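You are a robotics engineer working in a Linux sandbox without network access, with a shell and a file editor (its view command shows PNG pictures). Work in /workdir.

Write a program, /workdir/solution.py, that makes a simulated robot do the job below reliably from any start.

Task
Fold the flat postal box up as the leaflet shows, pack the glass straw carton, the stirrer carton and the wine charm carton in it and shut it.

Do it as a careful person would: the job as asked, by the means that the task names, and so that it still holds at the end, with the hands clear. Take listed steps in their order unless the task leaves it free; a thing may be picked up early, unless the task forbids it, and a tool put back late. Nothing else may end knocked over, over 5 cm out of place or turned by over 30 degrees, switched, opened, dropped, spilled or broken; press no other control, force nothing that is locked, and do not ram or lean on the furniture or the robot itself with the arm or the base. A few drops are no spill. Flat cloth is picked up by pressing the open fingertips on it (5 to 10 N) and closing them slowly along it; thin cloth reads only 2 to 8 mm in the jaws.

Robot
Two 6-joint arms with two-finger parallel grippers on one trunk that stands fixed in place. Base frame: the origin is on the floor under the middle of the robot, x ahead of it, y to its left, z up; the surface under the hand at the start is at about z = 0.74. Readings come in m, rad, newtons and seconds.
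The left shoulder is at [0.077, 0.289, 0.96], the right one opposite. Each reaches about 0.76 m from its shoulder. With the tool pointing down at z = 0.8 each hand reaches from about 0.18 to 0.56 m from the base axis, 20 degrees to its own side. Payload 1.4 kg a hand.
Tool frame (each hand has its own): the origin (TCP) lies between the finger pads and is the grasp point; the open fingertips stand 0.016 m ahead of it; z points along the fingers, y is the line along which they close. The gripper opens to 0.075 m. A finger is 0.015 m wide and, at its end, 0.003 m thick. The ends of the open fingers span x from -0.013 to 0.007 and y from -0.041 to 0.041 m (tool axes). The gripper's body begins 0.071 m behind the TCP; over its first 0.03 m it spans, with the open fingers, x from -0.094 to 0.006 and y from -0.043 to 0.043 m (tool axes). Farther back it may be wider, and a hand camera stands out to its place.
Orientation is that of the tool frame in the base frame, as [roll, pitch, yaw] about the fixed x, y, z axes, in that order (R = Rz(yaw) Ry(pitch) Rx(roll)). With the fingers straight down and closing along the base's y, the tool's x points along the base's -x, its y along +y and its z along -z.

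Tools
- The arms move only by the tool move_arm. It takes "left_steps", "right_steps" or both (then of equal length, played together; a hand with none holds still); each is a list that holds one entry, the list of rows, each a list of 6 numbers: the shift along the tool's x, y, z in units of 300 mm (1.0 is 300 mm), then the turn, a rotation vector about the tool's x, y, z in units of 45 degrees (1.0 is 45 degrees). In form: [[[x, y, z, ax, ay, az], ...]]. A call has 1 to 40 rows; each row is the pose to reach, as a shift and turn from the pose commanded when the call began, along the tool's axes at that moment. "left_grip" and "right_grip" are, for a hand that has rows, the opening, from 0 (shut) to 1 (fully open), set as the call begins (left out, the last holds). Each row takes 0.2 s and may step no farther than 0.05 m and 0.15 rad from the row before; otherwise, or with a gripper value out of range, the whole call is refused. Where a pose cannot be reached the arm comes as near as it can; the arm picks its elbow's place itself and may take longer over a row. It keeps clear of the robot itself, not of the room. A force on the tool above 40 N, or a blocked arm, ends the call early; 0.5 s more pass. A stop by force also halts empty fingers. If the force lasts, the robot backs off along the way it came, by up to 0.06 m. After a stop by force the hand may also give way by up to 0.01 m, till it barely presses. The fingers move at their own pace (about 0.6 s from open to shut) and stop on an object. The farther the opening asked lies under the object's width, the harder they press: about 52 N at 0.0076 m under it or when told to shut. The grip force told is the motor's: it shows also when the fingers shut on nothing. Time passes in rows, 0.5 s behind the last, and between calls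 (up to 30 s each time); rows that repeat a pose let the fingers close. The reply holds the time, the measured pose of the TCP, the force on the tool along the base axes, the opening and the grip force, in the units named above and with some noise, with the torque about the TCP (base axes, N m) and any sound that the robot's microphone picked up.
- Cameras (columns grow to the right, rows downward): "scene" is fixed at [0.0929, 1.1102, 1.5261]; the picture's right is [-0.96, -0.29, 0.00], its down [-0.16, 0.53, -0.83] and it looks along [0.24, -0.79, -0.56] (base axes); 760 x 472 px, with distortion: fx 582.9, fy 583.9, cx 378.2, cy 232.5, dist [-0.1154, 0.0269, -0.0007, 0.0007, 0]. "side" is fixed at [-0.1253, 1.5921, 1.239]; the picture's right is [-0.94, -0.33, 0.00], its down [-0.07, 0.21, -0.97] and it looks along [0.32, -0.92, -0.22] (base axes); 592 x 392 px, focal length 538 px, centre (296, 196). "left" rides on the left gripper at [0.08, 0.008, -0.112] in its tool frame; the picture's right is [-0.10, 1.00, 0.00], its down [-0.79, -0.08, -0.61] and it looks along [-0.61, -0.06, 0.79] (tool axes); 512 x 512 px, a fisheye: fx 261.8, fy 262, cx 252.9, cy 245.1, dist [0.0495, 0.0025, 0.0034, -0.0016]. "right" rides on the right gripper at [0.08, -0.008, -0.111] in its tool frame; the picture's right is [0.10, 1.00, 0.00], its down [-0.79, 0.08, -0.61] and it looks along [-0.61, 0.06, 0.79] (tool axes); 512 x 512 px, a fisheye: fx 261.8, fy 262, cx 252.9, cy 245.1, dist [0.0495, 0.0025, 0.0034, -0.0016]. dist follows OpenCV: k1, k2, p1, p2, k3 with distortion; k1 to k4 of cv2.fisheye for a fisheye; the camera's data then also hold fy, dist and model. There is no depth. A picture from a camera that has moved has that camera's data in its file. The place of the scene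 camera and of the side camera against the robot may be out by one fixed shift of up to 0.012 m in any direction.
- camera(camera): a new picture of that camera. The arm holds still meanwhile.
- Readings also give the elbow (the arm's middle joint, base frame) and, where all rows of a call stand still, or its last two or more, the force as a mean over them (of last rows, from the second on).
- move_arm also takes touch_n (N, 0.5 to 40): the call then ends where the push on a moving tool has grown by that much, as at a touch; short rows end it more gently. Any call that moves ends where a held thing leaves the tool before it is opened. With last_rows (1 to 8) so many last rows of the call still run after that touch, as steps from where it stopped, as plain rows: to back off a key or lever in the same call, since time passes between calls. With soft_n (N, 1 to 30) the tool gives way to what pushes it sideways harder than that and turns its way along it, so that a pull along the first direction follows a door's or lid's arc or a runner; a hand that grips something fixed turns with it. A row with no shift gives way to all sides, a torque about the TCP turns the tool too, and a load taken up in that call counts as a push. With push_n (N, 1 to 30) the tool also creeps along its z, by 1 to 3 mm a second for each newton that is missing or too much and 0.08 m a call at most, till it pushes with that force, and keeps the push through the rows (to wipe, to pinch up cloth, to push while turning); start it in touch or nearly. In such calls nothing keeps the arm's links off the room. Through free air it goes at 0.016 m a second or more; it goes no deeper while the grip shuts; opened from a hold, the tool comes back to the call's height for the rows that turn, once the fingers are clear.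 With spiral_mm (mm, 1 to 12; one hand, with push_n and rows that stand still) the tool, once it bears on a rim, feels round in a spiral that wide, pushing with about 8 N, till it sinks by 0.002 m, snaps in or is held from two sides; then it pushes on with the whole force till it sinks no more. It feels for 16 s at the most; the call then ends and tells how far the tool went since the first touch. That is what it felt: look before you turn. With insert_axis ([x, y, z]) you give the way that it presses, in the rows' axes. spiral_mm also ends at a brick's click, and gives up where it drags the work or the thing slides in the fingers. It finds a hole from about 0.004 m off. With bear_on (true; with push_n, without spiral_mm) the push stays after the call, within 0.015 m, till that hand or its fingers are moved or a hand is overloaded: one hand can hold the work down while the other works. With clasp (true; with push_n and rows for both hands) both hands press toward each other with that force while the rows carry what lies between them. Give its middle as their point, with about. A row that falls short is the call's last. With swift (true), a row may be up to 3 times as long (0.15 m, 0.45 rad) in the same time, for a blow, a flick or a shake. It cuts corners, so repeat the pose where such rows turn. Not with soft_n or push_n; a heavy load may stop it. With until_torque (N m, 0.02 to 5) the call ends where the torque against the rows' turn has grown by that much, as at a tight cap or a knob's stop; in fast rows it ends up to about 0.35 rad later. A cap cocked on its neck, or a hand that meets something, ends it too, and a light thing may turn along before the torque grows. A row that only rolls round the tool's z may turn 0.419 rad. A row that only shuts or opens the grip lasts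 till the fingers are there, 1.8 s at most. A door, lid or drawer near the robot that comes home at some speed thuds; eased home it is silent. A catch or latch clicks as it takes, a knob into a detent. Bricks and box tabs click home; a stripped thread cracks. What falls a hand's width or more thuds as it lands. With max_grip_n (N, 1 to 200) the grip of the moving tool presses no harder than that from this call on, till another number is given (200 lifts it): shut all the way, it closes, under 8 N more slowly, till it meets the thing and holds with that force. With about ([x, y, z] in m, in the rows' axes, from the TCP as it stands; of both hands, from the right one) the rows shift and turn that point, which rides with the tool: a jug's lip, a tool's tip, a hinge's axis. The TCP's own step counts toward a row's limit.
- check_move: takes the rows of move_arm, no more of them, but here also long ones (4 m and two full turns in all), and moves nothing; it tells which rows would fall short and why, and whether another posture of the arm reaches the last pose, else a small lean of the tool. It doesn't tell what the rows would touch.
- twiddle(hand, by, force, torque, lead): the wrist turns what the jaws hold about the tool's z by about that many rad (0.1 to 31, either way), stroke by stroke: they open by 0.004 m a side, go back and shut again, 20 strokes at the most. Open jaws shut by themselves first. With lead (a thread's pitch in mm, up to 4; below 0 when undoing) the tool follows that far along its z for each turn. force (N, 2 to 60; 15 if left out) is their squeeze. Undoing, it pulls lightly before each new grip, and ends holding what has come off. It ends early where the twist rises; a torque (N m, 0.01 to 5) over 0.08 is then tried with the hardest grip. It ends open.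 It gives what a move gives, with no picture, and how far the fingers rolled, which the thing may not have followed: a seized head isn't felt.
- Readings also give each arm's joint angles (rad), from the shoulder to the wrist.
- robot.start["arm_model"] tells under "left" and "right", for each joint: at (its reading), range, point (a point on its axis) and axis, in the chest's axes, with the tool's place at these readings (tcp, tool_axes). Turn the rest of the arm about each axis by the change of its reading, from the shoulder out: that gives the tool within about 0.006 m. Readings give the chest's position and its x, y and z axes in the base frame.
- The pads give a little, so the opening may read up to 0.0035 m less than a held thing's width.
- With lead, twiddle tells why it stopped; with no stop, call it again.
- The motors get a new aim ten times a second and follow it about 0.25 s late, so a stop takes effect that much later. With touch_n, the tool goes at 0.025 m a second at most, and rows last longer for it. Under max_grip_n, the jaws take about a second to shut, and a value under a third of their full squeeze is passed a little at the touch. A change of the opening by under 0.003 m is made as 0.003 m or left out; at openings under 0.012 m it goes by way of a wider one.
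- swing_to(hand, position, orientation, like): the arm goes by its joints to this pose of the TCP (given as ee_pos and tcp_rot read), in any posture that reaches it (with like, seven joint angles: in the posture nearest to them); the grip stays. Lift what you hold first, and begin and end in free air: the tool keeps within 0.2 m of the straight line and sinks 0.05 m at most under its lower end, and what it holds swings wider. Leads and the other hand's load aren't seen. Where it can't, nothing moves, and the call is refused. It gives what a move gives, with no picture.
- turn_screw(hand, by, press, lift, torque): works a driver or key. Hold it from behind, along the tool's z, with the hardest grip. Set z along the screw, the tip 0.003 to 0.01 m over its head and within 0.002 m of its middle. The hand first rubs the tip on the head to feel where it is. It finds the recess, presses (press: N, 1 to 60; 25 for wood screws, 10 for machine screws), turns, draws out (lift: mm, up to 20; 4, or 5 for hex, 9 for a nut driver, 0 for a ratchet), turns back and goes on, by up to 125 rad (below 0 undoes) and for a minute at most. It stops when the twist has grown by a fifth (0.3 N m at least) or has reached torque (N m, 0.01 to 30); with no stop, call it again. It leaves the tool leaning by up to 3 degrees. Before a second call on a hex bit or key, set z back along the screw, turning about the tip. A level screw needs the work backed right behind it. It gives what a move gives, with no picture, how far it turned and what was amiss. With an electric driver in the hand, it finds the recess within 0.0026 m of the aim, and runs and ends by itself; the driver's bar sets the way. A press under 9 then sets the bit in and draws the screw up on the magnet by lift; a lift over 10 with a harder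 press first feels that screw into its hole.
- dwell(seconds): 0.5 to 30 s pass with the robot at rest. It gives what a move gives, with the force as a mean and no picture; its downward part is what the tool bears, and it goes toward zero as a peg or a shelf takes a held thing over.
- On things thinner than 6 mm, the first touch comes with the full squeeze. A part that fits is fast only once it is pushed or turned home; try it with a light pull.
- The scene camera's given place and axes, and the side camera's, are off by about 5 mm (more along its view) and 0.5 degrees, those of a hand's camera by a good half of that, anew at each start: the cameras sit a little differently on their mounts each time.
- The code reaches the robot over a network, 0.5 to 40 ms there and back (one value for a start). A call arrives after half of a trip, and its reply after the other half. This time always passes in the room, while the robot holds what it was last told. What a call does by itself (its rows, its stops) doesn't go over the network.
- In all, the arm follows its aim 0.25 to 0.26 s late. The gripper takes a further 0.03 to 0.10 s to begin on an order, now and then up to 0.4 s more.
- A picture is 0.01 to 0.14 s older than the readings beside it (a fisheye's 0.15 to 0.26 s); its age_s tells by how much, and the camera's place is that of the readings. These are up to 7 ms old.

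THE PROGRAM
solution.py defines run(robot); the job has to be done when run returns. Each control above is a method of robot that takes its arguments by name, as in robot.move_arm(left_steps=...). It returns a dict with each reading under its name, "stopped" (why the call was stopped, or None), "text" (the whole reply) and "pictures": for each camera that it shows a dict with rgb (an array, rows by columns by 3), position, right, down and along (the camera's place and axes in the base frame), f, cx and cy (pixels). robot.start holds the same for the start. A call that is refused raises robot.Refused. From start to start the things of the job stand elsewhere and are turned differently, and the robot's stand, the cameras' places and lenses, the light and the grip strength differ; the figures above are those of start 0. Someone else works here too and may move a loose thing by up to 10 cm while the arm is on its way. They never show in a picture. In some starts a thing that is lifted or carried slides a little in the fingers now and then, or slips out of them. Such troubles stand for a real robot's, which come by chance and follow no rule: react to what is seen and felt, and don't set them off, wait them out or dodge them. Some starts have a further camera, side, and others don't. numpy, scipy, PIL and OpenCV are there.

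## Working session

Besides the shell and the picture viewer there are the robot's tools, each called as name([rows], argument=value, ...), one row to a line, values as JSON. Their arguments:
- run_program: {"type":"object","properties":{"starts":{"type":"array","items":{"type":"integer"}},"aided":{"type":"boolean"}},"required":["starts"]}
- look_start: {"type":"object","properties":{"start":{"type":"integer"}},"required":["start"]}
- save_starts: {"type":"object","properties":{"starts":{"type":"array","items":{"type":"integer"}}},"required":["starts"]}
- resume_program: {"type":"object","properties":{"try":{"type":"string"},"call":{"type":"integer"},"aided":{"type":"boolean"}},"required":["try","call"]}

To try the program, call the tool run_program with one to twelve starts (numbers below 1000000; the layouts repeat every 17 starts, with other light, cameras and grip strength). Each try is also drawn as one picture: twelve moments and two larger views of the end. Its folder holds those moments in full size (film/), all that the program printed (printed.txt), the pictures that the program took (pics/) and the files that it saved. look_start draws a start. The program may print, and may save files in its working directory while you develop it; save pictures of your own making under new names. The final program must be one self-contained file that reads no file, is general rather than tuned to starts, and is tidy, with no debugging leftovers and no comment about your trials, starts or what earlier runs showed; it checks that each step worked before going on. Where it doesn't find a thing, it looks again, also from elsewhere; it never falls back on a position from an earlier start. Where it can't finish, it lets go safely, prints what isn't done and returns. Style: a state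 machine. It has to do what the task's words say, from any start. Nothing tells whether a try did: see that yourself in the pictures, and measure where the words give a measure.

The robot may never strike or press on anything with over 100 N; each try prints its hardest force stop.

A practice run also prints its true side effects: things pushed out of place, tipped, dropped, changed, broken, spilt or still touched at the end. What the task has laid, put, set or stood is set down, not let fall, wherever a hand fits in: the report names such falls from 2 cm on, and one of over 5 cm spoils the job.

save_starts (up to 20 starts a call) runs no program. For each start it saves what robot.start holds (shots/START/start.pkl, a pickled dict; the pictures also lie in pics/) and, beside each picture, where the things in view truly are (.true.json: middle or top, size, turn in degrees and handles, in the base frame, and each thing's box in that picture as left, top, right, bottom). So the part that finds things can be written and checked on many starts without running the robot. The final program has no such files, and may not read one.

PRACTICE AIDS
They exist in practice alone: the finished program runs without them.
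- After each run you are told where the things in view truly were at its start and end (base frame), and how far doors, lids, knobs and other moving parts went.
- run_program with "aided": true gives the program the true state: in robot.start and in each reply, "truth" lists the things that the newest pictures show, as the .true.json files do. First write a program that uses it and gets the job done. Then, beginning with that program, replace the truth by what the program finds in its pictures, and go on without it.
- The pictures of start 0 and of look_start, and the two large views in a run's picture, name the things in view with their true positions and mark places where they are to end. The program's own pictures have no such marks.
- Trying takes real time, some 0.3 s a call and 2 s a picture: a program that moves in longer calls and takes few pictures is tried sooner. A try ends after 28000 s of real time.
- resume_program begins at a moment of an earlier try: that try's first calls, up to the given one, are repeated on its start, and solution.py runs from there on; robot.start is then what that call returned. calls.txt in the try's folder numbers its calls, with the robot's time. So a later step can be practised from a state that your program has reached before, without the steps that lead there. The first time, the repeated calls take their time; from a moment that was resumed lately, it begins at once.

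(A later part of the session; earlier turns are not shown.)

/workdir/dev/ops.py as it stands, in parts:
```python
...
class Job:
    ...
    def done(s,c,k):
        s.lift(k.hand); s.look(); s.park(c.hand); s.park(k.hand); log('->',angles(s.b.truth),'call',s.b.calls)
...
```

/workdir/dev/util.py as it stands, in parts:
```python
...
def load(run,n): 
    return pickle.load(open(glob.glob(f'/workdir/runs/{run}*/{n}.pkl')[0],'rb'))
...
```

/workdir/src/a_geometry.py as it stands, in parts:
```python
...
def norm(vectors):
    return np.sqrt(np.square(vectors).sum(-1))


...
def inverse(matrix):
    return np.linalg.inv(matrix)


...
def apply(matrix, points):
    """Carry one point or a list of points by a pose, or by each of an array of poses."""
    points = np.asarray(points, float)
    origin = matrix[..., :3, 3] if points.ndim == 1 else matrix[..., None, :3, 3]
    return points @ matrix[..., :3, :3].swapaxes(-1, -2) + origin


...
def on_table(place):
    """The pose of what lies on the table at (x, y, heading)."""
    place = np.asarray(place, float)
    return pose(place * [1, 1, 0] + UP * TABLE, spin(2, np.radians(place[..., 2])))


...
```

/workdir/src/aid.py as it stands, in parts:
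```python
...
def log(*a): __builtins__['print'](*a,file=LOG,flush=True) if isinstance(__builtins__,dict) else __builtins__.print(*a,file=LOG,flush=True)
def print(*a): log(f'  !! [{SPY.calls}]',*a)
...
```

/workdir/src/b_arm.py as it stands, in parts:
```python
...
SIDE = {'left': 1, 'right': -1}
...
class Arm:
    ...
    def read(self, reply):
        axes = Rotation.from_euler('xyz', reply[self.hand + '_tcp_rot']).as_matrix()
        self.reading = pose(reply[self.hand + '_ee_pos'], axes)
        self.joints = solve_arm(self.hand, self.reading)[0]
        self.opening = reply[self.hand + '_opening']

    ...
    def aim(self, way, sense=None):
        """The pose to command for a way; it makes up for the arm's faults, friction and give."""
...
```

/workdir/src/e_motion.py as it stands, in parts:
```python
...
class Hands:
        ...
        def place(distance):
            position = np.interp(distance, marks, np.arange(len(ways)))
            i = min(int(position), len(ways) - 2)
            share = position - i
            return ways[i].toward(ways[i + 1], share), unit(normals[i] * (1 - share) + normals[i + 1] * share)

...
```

View /workdir/runs/111_start41/film.png

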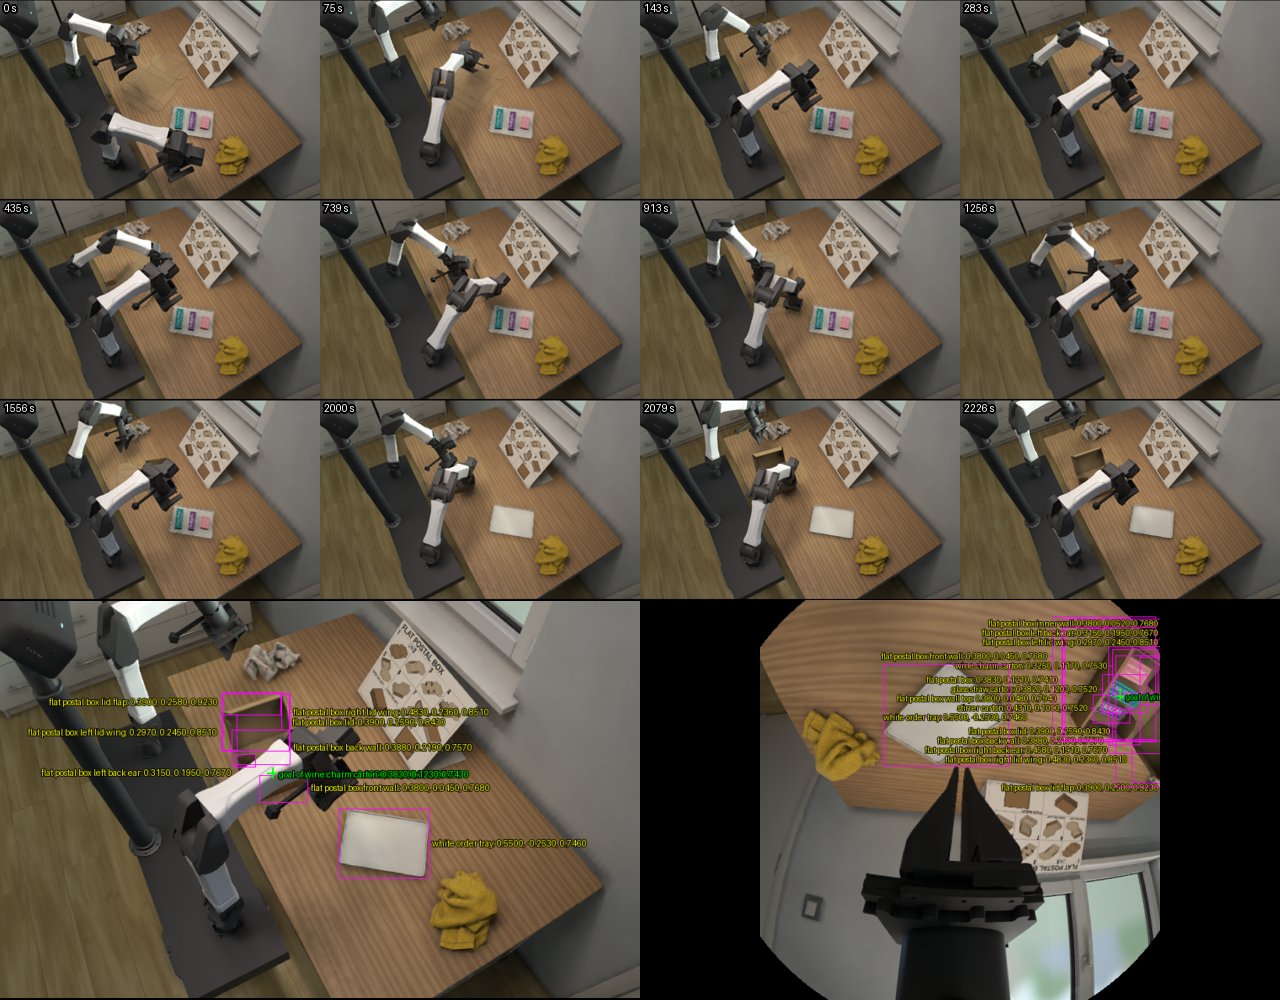

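```bash
cd /workdir/src && python3 tr.py 111_start41 1101 1150 back,lid,flap,wing_l,wing_r,top | cut -c1-210; sed -n '/^\[1101\]/,$p' ../runs/111_start41/log.txt | cut -c1-260
```

```text
1101 mo 32 nan 79 nan nan 87 box(2.2,4.1,0.6) | l [238.6 45.9 290. ] e[ 0.8 -0.7 5.1] F[0. 0. 0.] o74.9 | r [-63.6 23.1 155.3] e[-0.8 -1.1 -1.8] F[0. 0. 0.] o74.9 
1102 mo 32 nan 79 nan nan 87 box(2.2,4.1,0.6) | r [-63.6 23.1 155.3] e[nan nan nan] F[0. 0. 0.] o5.3 
1103 mo 32 nan 79 nan nan 87 box(2.2,4.1,0.6) | r [-73.8 0. 115.5] e[-0.3 -1.2 0.3] F[0. 0. 0.] o5.3 
1104 dw 32 nan 79 nan nan 87 box(2.2,4.1,0.6) 
1106 mo 32 nan 79 nan nan 87 box(1.9,4.0,0.6) | r [-73.8 0. 55.5] e[-1.4 -0.4 0.3] F[ 0. 0. -14.] o4.6 
1107 mo 32 nan 79 nan nan 87 box(1.9,4.0,0.6) | l [238.4 45.6 290. ] e[nan nan nan] F[0. 0. 0.] o0.0 
1108 mo nan -1 79 101 98 87 box(1.9,3.9,0.5) | l [249.3 36.9 145.1] e[-1.3 1.9 -1.5] F[0. 0. 0.] o0.0 
1109 dw nan -1 79 101 98 87 box(1.9,3.9,0.5) 
1111 mo nan -0 79 101 98 87 box(2.9,4.9,0.6) | l [235. 36.9 96.1] e[ 1.6 0.7 -1.6] F[0. 0. 0.] o0.0 | r [-72.8 0.9 55.5] e[-2.3 -1.1 0.3] F[ 0. 0. -14.] o4.9 
1112 mo nan 2 79 101 98 87 box(2.9,4.9,0.6) | l [202.3 36.9 136.8] e[-7. 0.8 3.5] F[-1.5 -0. 1.3] o0.0 | r [-72.8 0.9 55.5] e[-2.3 -1.1 0.3] F[ 0. 0. -14.] o4.6 
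1113 mo nan 2 79 101 98 87 box(2.9,4.9,0.6) | l [205.9 35.8 134.6] e[-4.7 2.7 4.9] F[-1.5 -0. 1.3] o0.0 | r [-72.8 0.9 55.5] e[-2.3 -1.1 0.3] F[ 0. 0. -14.] o4.9 
1114 mo nan 3 79 101 98 87 box(2.9,4.9,0.6) | l [176. 35.2 156.3] e[nan nan nan] F[-1.8 0. 0.9] o0.0 | r [-72.8 0.9 55.5] e[-2.3 -1.1 0.3] F[ 0. 0. -14.] o4.6 
1115 mo nan 5 79 101 98 87 box(2.9,4.9,0.6) | l [137.6 32. 163.6] e[-8.1 2.2 2.5] F[-1.9 0. 0.5] o0.0 
1116 mo nan 6 79 101 98 87 box(2.9,4.9,0.6) | l [ 98.8 32.1 172.4] e[nan nan nan] F[-2. 0. 0.] o0.0 
1117 mo nan 9 79 101 98 87 box(2.9,4.9,0.6) | l [ 66.7 27.6 170.2] e[-3.7 2.8 0.5] F[-2. -0. -0.4] o0.0 
1118 mo nan 21 79 101 98 87 box(2.9,4.9,0.6) | l [ 39.7 27.3 164.1] e[-1.1 2.5 -0.3] F[-1.8 -0. -0.8] o0.0 
1119 mo nan 32 79 101 98 87 box(2.9,4.9,0.6) | l [ 18.2 27.5 155.3] e[-0.7 1.8 -1. ] F[-1.7 -0. -1.1] o0.0 
1120 mo nan 41 79 101 98 87 box(2.9,4.9,0.6) | l [ 3.3 27.9 146.1] e[-0.7 1.6 -3. ] F[-1.5 -0. -1.3] o0.0 
1121 mo nan 47 79 101 98 87 box(2.9,4.9,0.6) | l [ -7.1 30. 136.3] e[ 0.6 -0.4 -2.3] F[-1.3 -0. -1.5] o0.0 
1122 mo nan 52 82 101 98 87 box(3.2,5.0,0.8) | l [-15.9 30.2 128.2] e[ 2.9 -1. -1.8] F[-1.6 0. -2.3] o0.0 
1123 mo nan 60 92 101 98 87 box(3.2,5.0,0.8) | l [-24.7 30.7 118.1] e[ 2.3 -1.1 -4.6] F[-1.8 -0. -3.1] o0.0 
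1124 mo nan 62 94 101 98 87 box(3.2,5.0,0.8) | l [-30.7 30.9 109.2] e[ 6.3 -1. 0.7] F[-1.8 -0. -4. ] o0.0 | r [-72.8 0.9 55.5] e[-2.7 -1.2 0.1] F[ 0. 0. -14.] o3.8 
1125 mo nan 67 100 101 98 87 box(2.9,4.9,0.4) | l [-33.5 31. 106. ] e[ 4.8 -1. -4.7] F[-1.8 -0. -4. ] o0.0 | r [-72.8 0.9 55.5] e[-2.5 -1. 0.2] F[ 0. 0. -14.] o4.6 
1126 mo nan 73 102 101 98 87 box(2.9,4.9,0.4) | l [-38.1 30.9 97.4] e[ 5. 0.1 -8.1] F[-1.6 -0. -4.9] o0.0 
1127 mo nan 73 102 101 98 87 box(2.9,4.9,0.4) | l [-38.2 30.3 100.4] e[ 4.9 3. -9. ] F[-1.6 -0. -4.9] o0.0 
1128 mo nan 78 101 101 98 87 box(2.9,4.9,0.4) | l [-41.7 27.8 90.5] e[ 6. 6. -9.7] F[-1.2 -0. -5.9] o0.0 
1129 mo 90 78 97 101 nan 87 box(3.1,5.1,0.7) | r [-132.8 0.9 95.5] e[-1.8 -0.6 -2.9] F[0. 0. 0.] o5.3 
1130 mo 91 84 95 101 nan 87 box(2.9,5.4,0.5) | l [-39.8 30. 69.7] e[ 4.6 5.9 -4. ] F[-0.6 -0. -6. ] o0.0 
1131 mo 91 84 95 101 nan 87 box(2.9,5.4,0.5) | l [-41.7 25.2 72.6] e[ 5.1 11.2 -6.8] F[-0.6 -0. -6. ] o0.0 
1132 mo 91 84 95 101 nan 87 box(1.9,4.7,0.9) | l [-44. 20.7 75.4] e[ 5.9 14.5 -9.6] F[-0.6 -0. -6. ] o0.0 
1133 mo 91 84 95 101 nan 87 box(1.9,4.7,0.9) | l [-47.1 20. 67.8] e[ 9.1 15.2 -2.7] F[-0.1 -0. -6. ] o0.0 
1134 mo 91 84 95 101 nan 87 box(-6.2,-2.1,1.4) | l [-49.6 20. 63.8] e[1.5 9.6 1. ] F[-0.1 -0. -6. ] o0.0 
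1135 mo 91 84 95 101 nan 87 box(-6.2,-2.1,1.4) | l [-46.4 20.9 59.8] e[-1.3 8.6 4.8] F[-0.1 -0. -6. ] o0.0 
1136 mo 91 85 95 101 nan 87 box(-6.2,-2.1,1.4) | l [-42.1 21.3 56.1] e[-5.3 8.1 8.4] F[-0.1 -0. -6. ] o0.0 
1137 mo 91 85 95 101 nan 87 box(-6.2,-2.1,1.4) | l [-38.1 21.7 52.5] e[-7. 6.4 12.2] F[-0.1 -0. -6. ] o0.0 
1138 mo 91 85 95 101 nan 87 box(-6.2,-2.1,1.4) | l [-41.6 30. 59.4] e[-4. -1. 5.6] F[ 0. 0. -9.] o0.0 
1139 dw 91 85 95 101 nan 87 box(-6.2,-2.1,1.4) 
1140 mo nan 48 80 101 98 87 box(-6.9,-2.2,1.4) | l [-41.6 30. 159.4] e[-0.8 -0.3 2.7] F[0. 0. 0.] o0.0 
1141 mo 37 44 80 101 nan 87 box(-7.0,-2.2,1.2) | l [ 0.3 40.2 128.8] e[-0.8 -0.2 0.4] F[0. 0. 0.] o74.5 
1142 dw 37 44 80 101 nan 87 box(-7.0,-2.2,1.2) 
1144 mo nan 44 80 101 nan 87 box(1.1,3.8,0.8) | r [-44.5 -39.5 114.1] e[-0.4 -1.1 1.1] F[0. 0. 0.] o74.5 
1145 dw nan 44 80 101 nan 87 box(1.1,3.8,0.8) 
1147 mo nan nan 80 101 98 87 box(1.5,4.7,0.6) | l [106.1 50.8 266.3] e[-1.1 -0.7 1.2] F[0. 0. 0.] o74.5 
1148 dw nan nan 80 101 98 87 box(1.5,4.7,0.6) 
1150 dw nan nan 80 101 98 87 box(1.5,4.7,0.6) 
[1101] t=1968 cpu=84 shutting the lid
   [1149] view 163 left does not fit
   [1152] search True r1.3 l0.9 r1.3 r1.1 r1.3 r1.2 r1.2 l0.5 l0.6 r1.2 r1.0 s0.3 err 5 -2 -0.3
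   [1155] view 166 left does not fit
   [1158] search True r1.0 err 5 -0 -0.2
   plan 1.5 r z[ 0.6 -0.  -0.8] at [ 0.38  0.15 82.35] plan 1.5 r z[ 0.6  0.  -0.8] at [ 0.38  0.15 82.19] plan 1.1 r z[ 0.6 -0.  -0.8] at [ 0.38  0.15 82.18] plan 1.4 l z[-0.5 -0.3 -0.8] at [ 0.38  0.15 81.66] -> ^91 ^85 ^102 | back 63/37 lid -0/44 flap 86/80
[1160] t=2061 cpu=107 shutting the lid
   [1170] view 170 left does not fit
   [1173] search True r1.2 r1.1 s0.5 err 6 -2 -0.4
   [1202] stopped: stopped in row 2 (left hand): the force on the tool passed its limit at 42 N (the readings are from after the 
  !! [1202] In state shut: stopped in row 2 (left hand): the force on the tool passed its limit at 42 N (the readings are from after the stop); the commanded pose is now the measured one.
   [1208] view 173 left does not fit
   [1211] search True r1.2 s0.4 err 7 -2 -0.3
   [1214] view 176 left does not fit
   [1217] search True r1.3 s0.4 err 6 -2 -0.3
[1219] t=2149 cpu=134 shutting the lid
   plan 1.4 l z[-0.5 -0.3 -0.8] at [ 0.39  0.14 82.72] plan 1.6 l z[-0.5 -0.  -0.8] at [ 0.39  0.13 85.02] -> ^89 ^88 ^102 | top 88/95 inner 94/84 back 75/34 lid 99/46 flap 57/80 | r1.0 l0.9 l0.4 l0.5 err 6 7 -0.4
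end [1278] t=2226 cpu=136 inner=84 top=95 ear_lf=90 front=90 side_l=91 ear_rf=90 side_r=91 ear_lb=96 back=37 ear_rb=89 wing_l=103 lid=38 flap=74 wing_r=98
```

```bash
cd /workdir/src && python3 - <<'E'
import pickle,numpy as np
np.set_printoptions(precision=3,suppress=True,linewidth=200)
for run,a,b,n in (('111_start41',977,992,'glass straw carton'),('111_start41',1038,1052,'stirrer carton'),('111_start25',890,902,'stirrer carton')):
  R=pickle.load(open(f'../runs/{run}/rec.pkl','rb'))
  for k in R:
    if a<=k['call']<=b:
        c=k['cartons'].get(n); print(k['call'],k['name'][:4],round(k['time'],1),k['ways']['right']['point'],k['points']['right'],k['r']['right_opening'],k['r']['right_grasp_force'],(np.array(c['centre']),round(c.get('yaw',0)),round(c.get('tilt',0))) if c else '',(k['r']['stopped'] or '')[:50],k['r'].get('heard',''))
  print()
E
```

```text
978 move 1769.9 [ 0.476 -0.233  0.759] [ 0.48  -0.229  0.826] 0.0637 0.1 (array([ 0.49 , -0.207,  0.753]), 54, 0)  
979 move 1771.0 [ 0.476 -0.233  0.747] [ 0.476 -0.233  0.758] 0.0637 0.1 (array([ 0.49 , -0.207,  0.753]), 54, 0)  
980 move 1773.8 [ 0.476 -0.233  0.747] [ 0.476 -0.233  0.746] 0.0395 16.6 (array([ 0.489, -0.206,  0.753]), 53, 0)  
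981 move 1776.5 [ 0.476 -0.233  0.827] [ 0.475 -0.233  0.745] 0.0161 0.1 (array([ 0.484, -0.212,  0.753]), 53, 0) stopped in row 6 (right hand): the held thing left 
982 move 1777.4 [ 0.48  -0.228  0.868] [ 0.481 -0.23   0.828] 0.0 31.9 (array([ 0.484, -0.212,  0.753]), 53, 0)  
983 move 1778.5 [ 0.476 -0.233  0.827] [ 0.478 -0.234  0.865] 0.0 32.2 (array([ 0.484, -0.212,  0.753]), 53, 0)  
984 swin 1779.3 [ 0.476 -0.233  0.827] [ 0.473 -0.234  0.827] 0.0 32.2 (array([ 0.484, -0.212,  0.753]), 53, 0)  
985 move 1781.4 [ 0.476 -0.233  0.755] [ 0.474 -0.234  0.826] 0.0 31.9 (array([ 0.488, -0.212,  0.753]), 53, 0)  
986 move 1783.0 [ 0.476 -0.233  0.747] [ 0.479 -0.231  0.764] 0.0 31.2 (array([ 0.49 , -0.21 ,  0.753]), 53, 0)  
987 move 1783.9 [ 0.484 -0.226  0.768] [ 0.483 -0.226  0.765] 0.0 31.8 (array([ 0.491, -0.21 ,  0.753]), 53, 0)  
988 move 1785.6 [ 0.47  -0.244  0.849] [ 0.482 -0.222  0.768] 0.0 31.7 (array([ 0.491, -0.21 ,  0.753]), 53, 0)  
989 move 1788.8 [ 0.47  -0.244  0.849] [ 0.469 -0.245  0.848] 0.0 31.7 (array([ 0.491, -0.21 ,  0.753]), 53, 0)  
990 swin 1789.5 [ 0.47  -0.244  0.849] [ 0.47  -0.245  0.849] 0.0 31.8 (array([ 0.491, -0.21 ,  0.753]), 53, 0)  
991 dwel 1790.6 [ 0.47  -0.244  0.849] [ 0.47  -0.245  0.849] 0.0 32.4 (array([ 0.491, -0.21 ,  0.753]), 53, 0)  

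1039 move 1871.1 [ 0.551 -0.259  0.759] [ 0.553 -0.258  0.83 ] 0.0577 0.1 (array([ 0.55 , -0.254,  0.753]), 51, 0)  
1040 move 1872.3 [ 0.551 -0.259  0.747] [ 0.55 -0.26  0.76] 0.0577 0.1 (array([ 0.55 , -0.254,  0.753]), 51, 0)  
1041 move 1875.2 [ 0.551 -0.259  0.747] [ 0.55  -0.259  0.748] 0.0336 17.0 (array([ 0.549, -0.252,  0.753]), 51, 0)  
1042 move 1877.9 [ 0.551 -0.259  0.827] [ 0.55  -0.259  0.746] 0.0126 0.1 (array([ 0.549, -0.251,  0.753]), 51, 0) stopped in row 6 (right hand): the held thing left 
1043 move 1878.9 [ 0.556 -0.254  0.871] [ 0.556 -0.256  0.831] 0.0 44.7 (array([ 0.549, -0.251,  0.753]), 51, 0)  
1044 move 1880.1 [ 0.551 -0.259  0.827] [ 0.552 -0.258  0.865] 0.0 44.8 (array([ 0.549, -0.251,  0.753]), 51, 0)  
1045 swin 1880.8 [ 0.551 -0.259  0.827] [ 0.55  -0.258  0.826] 0.0 44.5 (array([ 0.549, -0.251,  0.753]), 51, 0)  
1046 move 1883.0 [ 0.551 -0.259  0.755] [ 0.549 -0.259  0.825] 0.0 44.7 (array([ 0.551, -0.251,  0.753]), 51, 0)  
1047 move 1884.5 [ 0.551 -0.259  0.747] [ 0.553 -0.259  0.763] 0.0 44.8 (array([ 0.554, -0.25 ,  0.753]), 51, 0)  
1048 move 1885.5 [ 0.559 -0.254  0.767] [ 0.558 -0.254  0.764] 0.0 44.2 (array([ 0.554, -0.25 ,  0.753]), 51, 0)  
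1049 move 1887.2 [ 0.544 -0.271  0.848] [ 0.559 -0.25   0.767] 0.0 44.5 (array([ 0.554, -0.25 ,  0.753]), 51, 0)  
1050 move 1891.0 [0.384 0.038 0.87 ] [ 0.544 -0.275  0.846] 0.0745 0.0 (array([ 0.554, -0.25 ,  0.753]), 51, 0)  
1051 dwel 1892.0 [0.384 0.038 0.87 ] [0.382 0.036 0.868] 0.0745 0.1 (array([ 0.554, -0.25 ,  0.753]), 51, 0)  

891 move 1629.4 [ 0.37 -0.23  1.03] [ 0.367 -0.232  1.029] 0.0746 0.2 (array([ 0.424, -0.187,  0.753]), 85, 0)  
892 move 1630.7 [ 0.37 -0.23  1.03] [ 0.367 -0.232  1.029] 0.0576 0.0 (array([ 0.424, -0.187,  0.753]), 85, 0)  
893 move 1633.9 [ 0.42  -0.189  0.827] [ 0.36  -0.232  1.027] 0.0576 0.0 (array([ 0.424, -0.187,  0.753]), 85, 0)  
894 dwel 1634.9 [ 0.42  -0.189  0.827] [ 0.419 -0.19   0.826] 0.0576 0.0 (array([ 0.424, -0.187,  0.753]), 85, 0)  
896 move 1636.4 [ 0.418 -0.191  0.759] [ 0.419 -0.19   0.826] 0.0578 0.2 (array([ 0.387, -0.183,  0.753]), 83, 0)  
897 move 1637.6 [ 0.418 -0.191  0.747] [ 0.417 -0.192  0.762] 0.0578 0.3 (array([ 0.387, -0.183,  0.753]), 83, 0)  
898 move 1642.3 [ 0.418 -0.191  0.747] [ 0.416 -0.19   0.76 ] 0.0 2.6 (array([ 0.409, -0.179,  0.753]), 83, 0)  
899 move 1643.0 [ 0.426 -0.182  0.759] [ 0.425 -0.182  0.756] 0.0 2.4 (array([ 0.408, -0.178,  0.753]), 83, 0)  
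900 move 1644.8 [ 0.423 -0.206  0.839] [ 0.425 -0.184  0.757] 0.0 2.6 (array([ 0.407, -0.179,  0.753]), 82, 0)  
901 move 1647.2 [ 0.423 -0.206  0.839] [ 0.422 -0.206  0.838] 0.0 2.5 (array([ 0.407, -0.179,  0.753]), 82, 0)  
902 dwel 1648.2 [ 0.423 -0.206  0.839] [ 0.422 -0.206  0.838] 0.0 2.5 (array([ 0.407, -0.179,  0.753]), 82, 0)  
```

```bash
cd /workdir/src && cat > t28.py <<'E'
exec(open('/workdir/src/ld.py').read())
SL={'glass straw carton':(7,0),'stirrer carton':(3,-50),'wine charm carton':(3,54)}
for run in sorted(sum([glob.glob('/workdir/runs/'+a+'*') for a in sys.argv[1:]],[])):
    try: R=pickle.load(open(run+'/rec.pkl','rb'))
    except: continue
    L=open(run+'/log.txt').read(); place=None; done={}; out=[]; C={}; held={}
    for k,n in zip(R,R[1:]):
        if k['place'] is not None: place=k['place']
        C.update(k['cartons'])
        for name,c in k['cartons'].items():
            if name in done or name not in SL or place is None or k['time']<900: continue
            p=apply(inverse(on_table(place)),c['centre'])*1e3
            for h in SIDE:
                w=k['ways'][h]
                if abs(p[0])<40 and abs(p[1])<90 and p[2]<16 and norm(w['point'][:2]-c['centre'][:2])<0.04 and w['point'][2]<0.76:
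                    done[name]=1; B=k['box']; e=apply(inverse(B),on_table(place)[:3,3])*1e3; aim=apply(inverse(B),w['point'])*1e3; z=w['axes'][:,2]@B[:3,:3]
                    got=apply(inverse(B),n['points'][h])*1e3
                    out.append(f"{name[:4]} {h[0]} err{np.round(p[:2]-SL[name])} yaw{(c['yaw']-place[2]+90)%180-90:.0f} box{np.round(e[:2])} aim{aim[0]-SL[name][0]:.0f} arm{got[0]-aim[0]:.0f} zx{z[0]:.1f}")
    print(run[-11:],' | '.join(out),re.findall(r'grip slid \[ *(\S+)',L))
E
python3 t28.py 109 110 111
```

```text
/109_start1 glas r err[-1.  4.] yaw-0 box[ 2. -0.] aim0 arm-2 zx0.4 | stir r err[-3.  5.] yaw-0 box[ 2. -1.] aim0 arm-1 zx0.6 | wine r err[-7.  3.] yaw-0 box[ 2. -1.] aim-4 arm-4 zx0.4 ['0.', '0.', '3.8']
109_start20 glas l err[3. 3.] yaw0 box[ 5. -2.] aim-0 arm1 zx-0.0 | stir r err[-2.  2.] yaw0 box[7. 1.] aim0 arm-2 zx0.6 | wine r err[-2.  2.] yaw0 box[8. 1.] aim0 arm-3 zx0.6 ['0.', '0.', '0.']
109_start22 glas r err[-6.  1.] yaw-1 box[-1.  7.] aim-32 arm-5 zx0.6 | stir r err[-1.  4.] yaw0 box[-2.  7.] aim-0 arm-3 zx0.6 | wine r err[-6.  1.] yaw0 box[-1.  6.] aim-4 arm-4 zx0.4 ['-7.', '0.', '-4.3']
109_start29 glas r err[-3.  2.] yaw0 box[-3. -0.] aim-25 arm-4 zx0.6 | stir r err[-5.  1.] yaw0 box[-3. -1.] aim-4 arm-4 zx0.6 | wine r err[-4.  1.] yaw-0 box[-3. -1.] aim-6 arm-2 zx0.4 ['0.', '3.7', '5.8']
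110_start19 glas r err[-7.  2.] yaw-1 box[ 2. -9.] aim0 arm-4 zx0.6 | stir r err[-6.  4.] yaw0 box[ 2. -9.] aim-5 arm-3 zx0.6 | wine r err[-4.  3.] yaw0 box[ 2. -9.] aim-5 arm-2 zx0.4 ['0.', '-5.1', '-4.7']
110_start24 glas r err[-3.  2.] yaw0 box[4. 6.] aim-31 arm-3 zx0.6 | stir r err[-1.  2.] yaw0 box[5. 6.] aim-0 arm-1 zx0.6 | wine r err[2. 3.] yaw0 box[4. 5.] aim-0 arm-2 zx0.6 ['-5.9', '0.', '0.']
110_start27  []
110_start31 glas r err[0. 3.] yaw0 box[ 1. -9.] aim-0 arm-2 zx0.6 | stir r err[-4.  3.] yaw1 box[ 3. -9.] aim0 arm-3 zx0.6 | wine r err[16.  1.] yaw1 box[ 3. -8.] aim0 arm-2 zx0.4 ['0.', '0.', '0.']
110_start32 glas r err[-5.  2.] yaw-2 box[-2.  1.] aim-29 arm-3 zx0.6 | stir r err[-4.  2.] yaw0 box[-3. -0.] aim-0 arm-3 zx0.6 | wine r err[0. 5.] yaw0 box[-3. -1.] aim0 arm-3 zx0.4 ['-4.4', '0.', '0.']
110_start33 glas r err[-6.  3.] yaw0 box[ 1. -3.] aim-32 arm-3 zx0.6 | stir r err[-1.  1.] yaw1 box[ 1. -4.] aim-0 arm-3 zx0.6 | wine l err[3. 4.] yaw1 box[ 2. -4.] aim5 arm1 zx-0.4 ['-7.2', '0.', '-5.2']
110_start34 glas r err[-3.  2.] yaw0 box[-2. -4.] aim-4 arm-2 zx0.4 | stir r err[-4.  3.] yaw0 box[-2. -4.] aim-28 arm-2 zx0.4 | wine r err[-4.  2.] yaw-0 box[-2. -4.] aim-4 arm-3 zx0.4 ['-4.4', '-4.9', '-3.9']
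111_start21 glas r err[-7.  3.] yaw-2 box[2. 4.] aim-25 arm-3 zx0.5 | stir r err[-6.  1.] yaw-0 box[1. 5.] aim4 arm-5 zx0.6 | wine r err[-5.  3.] yaw-0 box[0. 5.] aim-4 arm-4 zx0.4 ['0.', '4.1', '-3.7']
111_start23 glas r err[-7.  5.] yaw1 box[ 0. -2.] aim-33 arm-4 zx0.6 | stir r err[-5.  4.] yaw0 box[ 1. -2.] aim-5 arm-3 zx0.6 | wine l err[3. 5.] yaw-1 box[ 1. -3.] aim0 arm2 zx-0.0 ['-7.9', '-5.4', '0.']
111_start25 glas r err[-5.  1.] yaw-0 box[ 3. -4.] aim-5 arm-2 zx0.6 | stir r err[-1.  2.] yaw-0 box[ 2. -4.] aim-0 arm-2 zx0.6 | wine r err[-3.  1.] yaw-0 box[ 2. -5.] aim-7 arm-1 zx0.4 ['-5.3', '0.', '-6.7']
111_start26 glas r err[-6.  4.] yaw-1 box[-1. -3.] aim-31 arm-3 zx0.6 | stir r err[-4.  3.] yaw-0 box[-0. -3.] aim-5 arm-3 zx0.6 | wine r err[-2.  1.] yaw-0 box[-1. -3.] aim-4 arm0 zx0.4 ['-6.', '-4.9', '-4.5']
111_start27 glas r err[-6.  3.] yaw0 box[-2. -5.] aim-30 arm-3 zx0.6 | stir r err[-6.  5.] yaw1 box[-1. -5.] aim-4 arm-2 zx0.6 | wine r err[-3.  5.] yaw-0 box[-2. -5.] aim-4 arm-1 zx0.2 ['-5.1', '-4.3', '3.6']
111_start28 glas r err[-7.  1.] yaw-0 box[6. 1.] aim-31 arm-4 zx0.6 | stir r err[-7.  3.] yaw-1 box[7. 3.] aim-4 arm-3 zx0.6 | wine r err[-4.  1.] yaw0 box[5. 2.] aim-7 arm-1 zx0.4 ['-5.9', '-3.9', '-6.7']
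111_start30 glas r err[-6.  3.] yaw-0 box[5. 3.] aim-3 arm-4 zx0.6 | stir r err[-2.  3.] yaw-0 box[5. 2.] aim0 arm-1 zx0.6 | wine r err[-6.  4.] yaw-0 box[5. 2.] aim-5 arm-4 zx0.4 ['-3.5', '0.', '-4.8']
111_start41 glas r err[-9.  2.] yaw-2 box[3. 6.] aim-33 arm-4 zx0.6 | stir r err[-5.  2.] yaw-1 box[3. 6.] aim-5 arm-2 zx0.6 | wine r err[-6.  2.] yaw-1 box[3. 5.] aim-7 arm-3 zx0.6 ['-7.7', '-4.9', '-7.4']
```

```bash
cd /workdir/src && cat d3_tracker.py rp.py
```

```text
# ======================================================================== tracking the box
# One state holds the box's place, its angles, the faults of both arms, and a picture's own error of pose.

PLACE, ANGLES, WOBBLE = slice(0, 3), slice(3, 17), slice(53, 59)
FAULTS = {'left': slice(17, 35), 'right': slice(35, 53)}
ANGLE = {name: 3 + number for number, name in enumerate(HINGES)}
CARRIES = np.array([[name in with_children(parent) for parent in ['floor'] * 3 + HINGES] for name in PANELS])
RANGES = {'top': (-4, 190, 2), 'back': (-2, 96, 1), 'lid': (-12, 100, 1), 'flap': (-4, 112, 2),
          **dict.fromkeys(EARS, (-60, 135, 2))}
HAND_WOBBLE, FIXED_WOBBLE = np.repeat([0.0005, 0.002], 3), np.repeat([0.009, 0.009], 3)
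DRIFT = np.r_[[0.4] * 3, [1] * 3, [0.4] * 3, np.zeros(9)] * 1e-3
ROUGHLY = (0.022, 0.022, 6)
FAIR_QUALITY = 0.3

Match = namedtuple('Match', 'view pose belief support amount')


class Belief(namedtuple('Belief', 'state covariance')):
    def loosened(self, index, spread):
        extra = np.zeros(len(self.state))
        extra[index] = np.square(spread)
        return Belief(self.state, self.covariance + np.diag(extra))

    def reset(self, index, value, spread):
        state, covariance = self.state.copy(), self.covariance.copy()
        state[index], covariance[index], covariance[:, index] = value, 0, 0
        return Belief(state, covariance).loosened(index, spread)


def angles_in(state):
    return dict(zip(HINGES, state[ANGLES]))


def poses_in(state):
    return on_table(state[PLACE]) @ panel_poses(angles_in(state))


def camera_pose(view, state):
    correction = view.arm.camera_correction(state[FAULTS[view.name]]) if view.arm else np.eye(4)
    return correction @ view.given @ nudge(state[WOBBLE])


def bent(name, angle):
    """The angles for a hinge. The narrow top of the front wall cannot be seen apart from the inner wall."""
    top = min(0.7 * angle, 82)
    return {'top': top, 'inner': angle - top} if name == 'top' else {name: angle}


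def peaks(offsets, odds, window):
    """For each piece, the offset and height of its best peak within about that window."""
    rows = np.arange(len(odds))
    best = (odds - 0.5 * (offsets / window) ** 2)[:, 1:-1].argmax(1) + 1
    for _ in range(3):
        best = np.clip(best + np.argmax([odds[rows, best + k] - 1e-6 * k * k for k in (-1, 0, 1)], 0) - 1,
                       1, len(offsets) - 2)
    before, top, after = (odds[rows, best + k] for k in (-1, 0, 1))
    return offsets[best] + np.clip((before - after) / np.minimum(before - 2 * top + after, -1e-6) / 2, -1, 1), top


def support(*matches):
    return sum(match.support for match in matches)


def quality(*matches):
    """The mean log odds of the pieces that were in view, drawn toward 0 where these are few."""
    return support(*matches) / (sum(match.amount for match in matches) + 20)


class Tracker:
    """Fits the model of the box to the edges in pictures, and learns the arms' faults as it does so.

    `doubts` holds the expected angles of the hinges that have to be seen anew, `before` their last known ones,
    `fixed` the hinges that cannot turn any more, and `views` what has been seen since the box was last handled.
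    """

    def __init__(self, arms):
        self.arms, self.lost = arms, False
        self.doubts, self.before, self.fixed, self.views = {}, {}, set(), []
        spread = np.r_[np.ones(3), np.full(14, 0.15), FAULT_SPREAD, FAULT_SPREAD, np.ones(6)]
        self.belief = Belief(np.r_[np.zeros(17), USUAL_FAULTS, USUAL_FAULTS, np.zeros(6)], np.diag(spread ** 2))
        self.usual_quality = defaultdict(lambda: 2 * FAIR_QUALITY)
        self.random = np.random.default_rng(0)

    # ---- what the hands have done

    def put(self, place):
        self.belief, self.views = self.belief.reset(PLACE, place, [0.006, 0.006, 2]), []

    def assume(self, angles, spread=3):
        for name, angle in angles.items():
            self.belief = self.belief.reset(ANGLE[name], angle, spread)

    def fix(self, angles):
        self.assume(angles, 0.4)
        self.fixed.update(angles)

    def expect(self, angles):
        """The box has been handled, and these hinges should have come to rest at about these angles."""
        known = angles_in(self.belief.state)
        raised = [ANGLE[name] for name in HINGES if abs(known[name]) > 3 and name not in self.fixed]
        self.belief, self.views = self.belief.loosened(PLACE, [0.004, 0.004, 1]).loosened(raised, 1.5), []
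        self.before = {**known, **{name: self.before[name] for name in self.doubts}}
        for name, angle in angles.items():
            if name not in self.fixed:
                self.doubts[name] = angle
                self.assume(bent(name, angle))

    # ---- one view

    def twists(self, view, state):
        """For each part of the state, how it moves the panels that it carries, or the world before the camera."""
        twists = np.zeros((len(state), 6))
        twists[0, :3], twists[1, :3] = X, Y
        for index, (panel, matrix) in enumerate(zip(PANELS.values(), poses_in(state)), 2):
            point, axis = (panel.crease, panel.axis) if panel.parent else (NOTHING, UP)
            turn = np.radians(matrix[:3, :3] @ axis)
            twists[index] = np.r_[cross(apply(matrix, point), turn), turn]
        back = inverse(camera_pose(view, state))
        for index in np.r_[FAULTS.get(view.name, WOBBLE), WOBBLE]:
            change = camera_pose(view, state + np.eye(len(state))[index] * 1e-6) @ back
            twists[index] = -1e6 * change[[0, 1, 2, 2, 0, 1], [3, 3, 3, 1, 2, 0]]
        return twists

    def edges(self, view, state, twists):
        """The edges of all panels whose angle is not in doubt, and how they move with the state."""
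        unsure = CARRIES[:, [ANGLE[name] for name in self.doubts]].any(1)
        edges = Edges(view.moved_to(camera_pose(view, state)), poses_in(state)[None], ~unsure[PIECES.panel])
        slopes = edges.levers() @ twists.T
        slopes[:, :ANGLES.stop] *= CARRIES[PIECES.panel[edges.piece]]
        return edges, slopes

    def climb(self, edges, slopes, reach):
        """Among steps of about 1 along each column of `slopes`, the one that brings the pieces on the most edges."""
        odds, rows = edges.odds(np.arange(-reach, reach + 1)), np.arange(len(slopes))
        mean, root = np.zeros(slopes.shape[1]), np.eye(slopes.shape[1])
        for _ in range(5):
            steps = mean + self.random.standard_normal((500, len(mean))) @ root.T
            blurred = tolerant(odds, max(0.25 * np.median(norm(slopes @ root)), 0.8))
            columns = np.clip(np.rint(steps @ slopes.T).astype(int) + reach, 0, 2 * reach)
            best = steps[np.argsort(0.5 * dot(steps, steps) - 0.5 * blurred[rows, columns] @ edges.weight)[:40]]
            mean, root = best[:12].mean(0), np.linalg.cholesky(0.8 * np.cov(best.T) + 0.08 * root @ root.T)
        return mean

    def match(self, view, belief):
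        """The belief that comes of fitting a view, beside what was believed before."""
        state, covariance = belief.reset(WOBBLE, 0, HAND_WOBBLE if view.arm else FIXED_WOBBLE)
        root, twists, step = np.linalg.cholesky(covariance), self.twists(view, state), np.zeros(len(state))
        for share in (1, 0.35, 0.12):
            edges, slopes = self.edges(view, state + root @ step, twists)
            slopes = (slopes @ root * share) * (edges.weight > 0)[:, None]
            spread = np.percentile(np.r_[norm(slopes), 0], 90)
            if spread < 1.5:
                break
            main = np.linalg.eigh(slopes.T @ slopes)[1][:, -8:]
            step += main @ self.climb(edges, slopes @ main, int(min(3 * spread, 55)) + 2) * share
        offsets = np.arange(-6., 7)
        for window in (2.5, 1.5, 1.2):
            edges, slopes = self.edges(view, state + root @ step, twists)
            slopes, (found, heights) = slopes @ root, peaks(offsets, edges.odds(offsets), window)
            wanted = found + slopes @ step
            for _ in range(4):
                weights = edges.weight * np.clip(heights / 2, 0, 1) / (1 + ((wanted - slopes @ step) / window) ** 2) ** 2
                information = np.eye(len(root)) + slopes.T @ (slopes * weights[:, None])
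                step = np.linalg.solve(information, slopes.T @ (weights * wanted))
        belief = Belief(state + root @ step, root @ np.linalg.solve(information, root.T))
        edges, _ = self.edges(view, belief.state, twists)
        return Match(view, edges.view.pose, belief, edges.score().sum(), edges.weight.sum())

    def accept(self, match):
        self.belief, match.view.pose = match.belief, match.pose
        self.views = self.views[-6:] + [match.view]
        self.usual_quality[match.view.name] += 0.2 * (quality(match) - self.usual_quality[match.view.name])
        for hand, arm in self.arms.items():
            arm.faults = self.belief.state[FAULTS[hand]]

    def follow(self, view):
        """Take in a hand's view; returns whether it shows the box about where it was thought to be."""
        belief = self.belief.loosened(FAULTS[view.name], DRIFT)
        match, shifted = self.match(view, belief), self.match(view, belief.loosened(PLACE, ROUGHLY))
        if shifted.support > 1.15 * match.support + 10:
            match, self.views = shifted, []
        if quality(match) < max(FAIR_QUALITY, 0.45 * self.usual_quality[view.name]):
            return False
        self.accept(match)
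        return True

    # ---- several views

    def places_of_card(self, views, count):
        """The places at which the box would cover the most of what has the colour of card."""
        cells = np.argwhere(BLANK[::30, ::30] >= 0) * 30
        flat = np.c_[cells / 1000 - 0.35, np.zeros(len(cells))]
        card = apply(panel_poses(angles_in(self.belief.state))[BLANK[tuple(cells.T)]], flat[:, None])[:, 0]
        wood = np.mgrid[-0.3:0.4:0.025, -0.25:0.25:0.025, :1].reshape(3, -1).T
        wood = wood[np.abs(cdist(wood[:, :2], card[:, :2]).min(1) - 0.04) < 0.012]
        weights = np.r_[np.full(len(card), 1 / len(card)), np.full(len(wood), -1 / len(wood))]
        places = np.mgrid[0.24:0.66:0.02, -0.2:0.5:0.02, -180:180:10].reshape(3, -1).T
        ratings = np.zeros(len(places))
        for view, some in product(views, np.array_split(np.arange(len(places)), 40)):
            pixels = view.project(apply(on_table(places[some]), np.vstack([card, wood])))
            ratings[some] += sample(view.cardness, pixels) @ weights
        for _ in range(count):
            place = places[ratings.argmax()]
            ratings[effort(place, places) < 0.042] = -np.inf
            yield place

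    def chain(self, views, belief):
        """Matches of all the views, each of which builds on the better ones."""
        if not views:
            return []
        match = max((self.match(view, belief) for view in views), key=quality)
        others = [view for view in views if view is not match.view]
        return [match] + self.chain(others, match.belief if quality(match) > FAIR_QUALITY else belief)

    def adopt(self, matches):
        """Accept those of a chain that are good, if they are good enough to tell that this is the box."""
        if quality(matches[0]) < 2 * FAIR_QUALITY and quality(*matches) < FAIR_QUALITY:
            return False
        self.views, self.lost = [], False
        for match in matches:
            if quality(match) > FAIR_QUALITY:
                self.accept(match)
            else:
                match.view.pose = camera_pose(match.view, self.belief.reset(WOBBLE, 0, 0).state)
        return True

    def best_chain(self, views, beliefs):
        """The one of the beliefs that the views bear out best, and its chain."""
        return max(((belief, self.chain(views, belief)) for belief in beliefs), key=lambda pair: support(*pair[1]))

    def search(self, views):
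        """Look for the box all over the table, then try the poses that look alike; returns whether it was found."""
        beliefs = [self.belief.reset(PLACE, self.belief.state[PLACE], [0.005, 0.005, 1])]
        beliefs += [self.belief.reset(PLACE, place, ROUGHLY) for place in self.places_of_card(views, 14)]
        if self.doubts:
            hinges, angles = [ANGLE[name] for name in self.doubts], [self.before[name] for name in self.doubts]
            unturned = self.belief.reset(hinges, angles, 3)
            beliefs += [unturned.reset(PLACE, belief.state[PLACE], ROUGHLY) for belief in beliefs[:6]]
        belief, matches = self.best_chain(views, beliefs)
        found = on_table(matches[0].belief.state[PLACE])
        alike = [belief.reset(PLACE, place_of(found @ pose(X * shift, about(UP, turn))), ROUGHLY)
                 for shift, turn in product((0, -0.055, 0.055), range(0, 360, 90))]
        return self.adopt(self.best_chain(views, [belief] + alike)[1])

    def calibrate(self, views):
        """Work out the arms' faults anew, from views all round the box; returns whether they fit."""
        belief = self.belief
        for index in FAULTS.values():
            belief = belief.reset(index, USUAL_FAULTS, FAULT_SPREAD)
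        beliefs = [belief.reset(PLACE, belief.state[PLACE] + [0, 0, turn], ROUGHLY) for turn in (0, 180)]
        return self.adopt(self.best_chain(views, beliefs)[1])

    def scan(self, name):
        """The likeliest angle of a hinge that is in doubt, and the chance that it lies within a few degrees."""
        carried, state = CARRIES[:, ANGLE[name]], self.belief.state
        loose = CARRIES[:, [ANGLE[other] for other in self.doubts if other != name and carried[NUMBER[other]]]].any(1)
        loose = loose[np.where(PIECES.sort == FOLD, PIECES.parent, PIECES.panel)]
        tried = np.arange(*RANGES.get(name, (-4, 135, 2)))
        poses = on_table(state[PLACE]) @ [panel_poses({**angles_in(state), **bent(name, angle)}) for angle in tried]
        odds = np.log(0.01 + np.exp(-0.5 * ((tried - self.doubts[name]) / 5) ** 2))
        moving = carried[PIECES.panel] & ~((PIECES.panel == NUMBER[name]) & (PIECES.sort == FOLD))
        for view in self.views:
            edges = Edges(view, poses, moving)
            scores = 0.6 * edges.score()
            own, others = (np.bincount(edges.state, scores * (loose[edges.piece] == kind), len(tried))
                           for kind in (False, True))
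            odds += np.logaddexp(own + np.logaddexp(others, 0), -3)
        chances = np.exp(odds - odds.max())
        near = np.abs(tried - tried[odds.argmax()]) < 5
        return np.average(tried[near], weights=chances[near]), chances[near].sum() / chances.sum()

    def resolve(self, least_chance):
        """Settle the doubts of which the views make sure enough, from the floor outward."""
        for name in HINGES:
            if name in self.doubts and PANELS[name].parent not in self.doubts:
                angle, chance = self.scan(name)
                if chance >= least_chance:
                    self.assume(bent(name, angle), 2)
                    del self.doubts[name]
# offline replay of the tracker from events: replay(run, on) calls on(kind,args,scene,info) after each call
exec(open('/workdir/src/voff.py').read())
def replay(run,on=None,first=0,last=1e9,before=None):
    EV=events(run); sc=Scene(pickle.load(open('/workdir/shots/0/start.pkl','rb'))); V={}; S=[e for e in EV if e[0]=='see']; cur=None
    if first:
        SN=pickle.load(open(f'/workdir/runs/{run}/snaps.pkl','rb')); first=max(c for c in SN if c<=first); t=SN[first]['scene'][2]['tracker'][2]
        sc.tracker.belief=Belief(*t['belief']); sc.tracker.usual_quality.update(t['usual'])
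        for h in SIDE: sc.arms[h].faults=sc.tracker.belief.state[FAULTS[h]]
    @lru_cache(3)
    def cast_of(n): return view_of([e for e in S if e[1]==n][0]).cast
    def arg(a):
        if type(a) is tuple and a[:2]==('@','View'):
            if a[2] not in V:
                e=S[a[2]]; A={h:arm_of(e,h) for h in SIDE}
                for h in SIDE: A[h].faults=sc.arms[h].faults
                V[a[2]]=View(e[1],{**e[2],'rgb':rgb_of(e)},A,cast_of(e[1])); V[a[2]].id=a[2]; V[a[2]].e=e
                for k in list(V)[:-14]: del V[k]
            return V[a[2]]
        return [arg(x) for x in a] if type(a) is list else a
    for e in EV:
        if e[0]=='see': cur=e
        if cur and cur[3]['call']>last: break
        if e[0]!='call' or first and (not cur or cur[3]['call']<=first): continue
        a=arg(e[2])
        if e[1]=='find': a[0]=sc.cartons[a[0]]
        if e[1]=='see_grip': continue
        if before: before(e[1],a,sc,cur)
        r=getattr(sc.tracker if hasattr(sc.tracker,e[1]) else sc,e[1])(*a)
        if on: on(e[1],a,sc,cur,r)
    return sc
```

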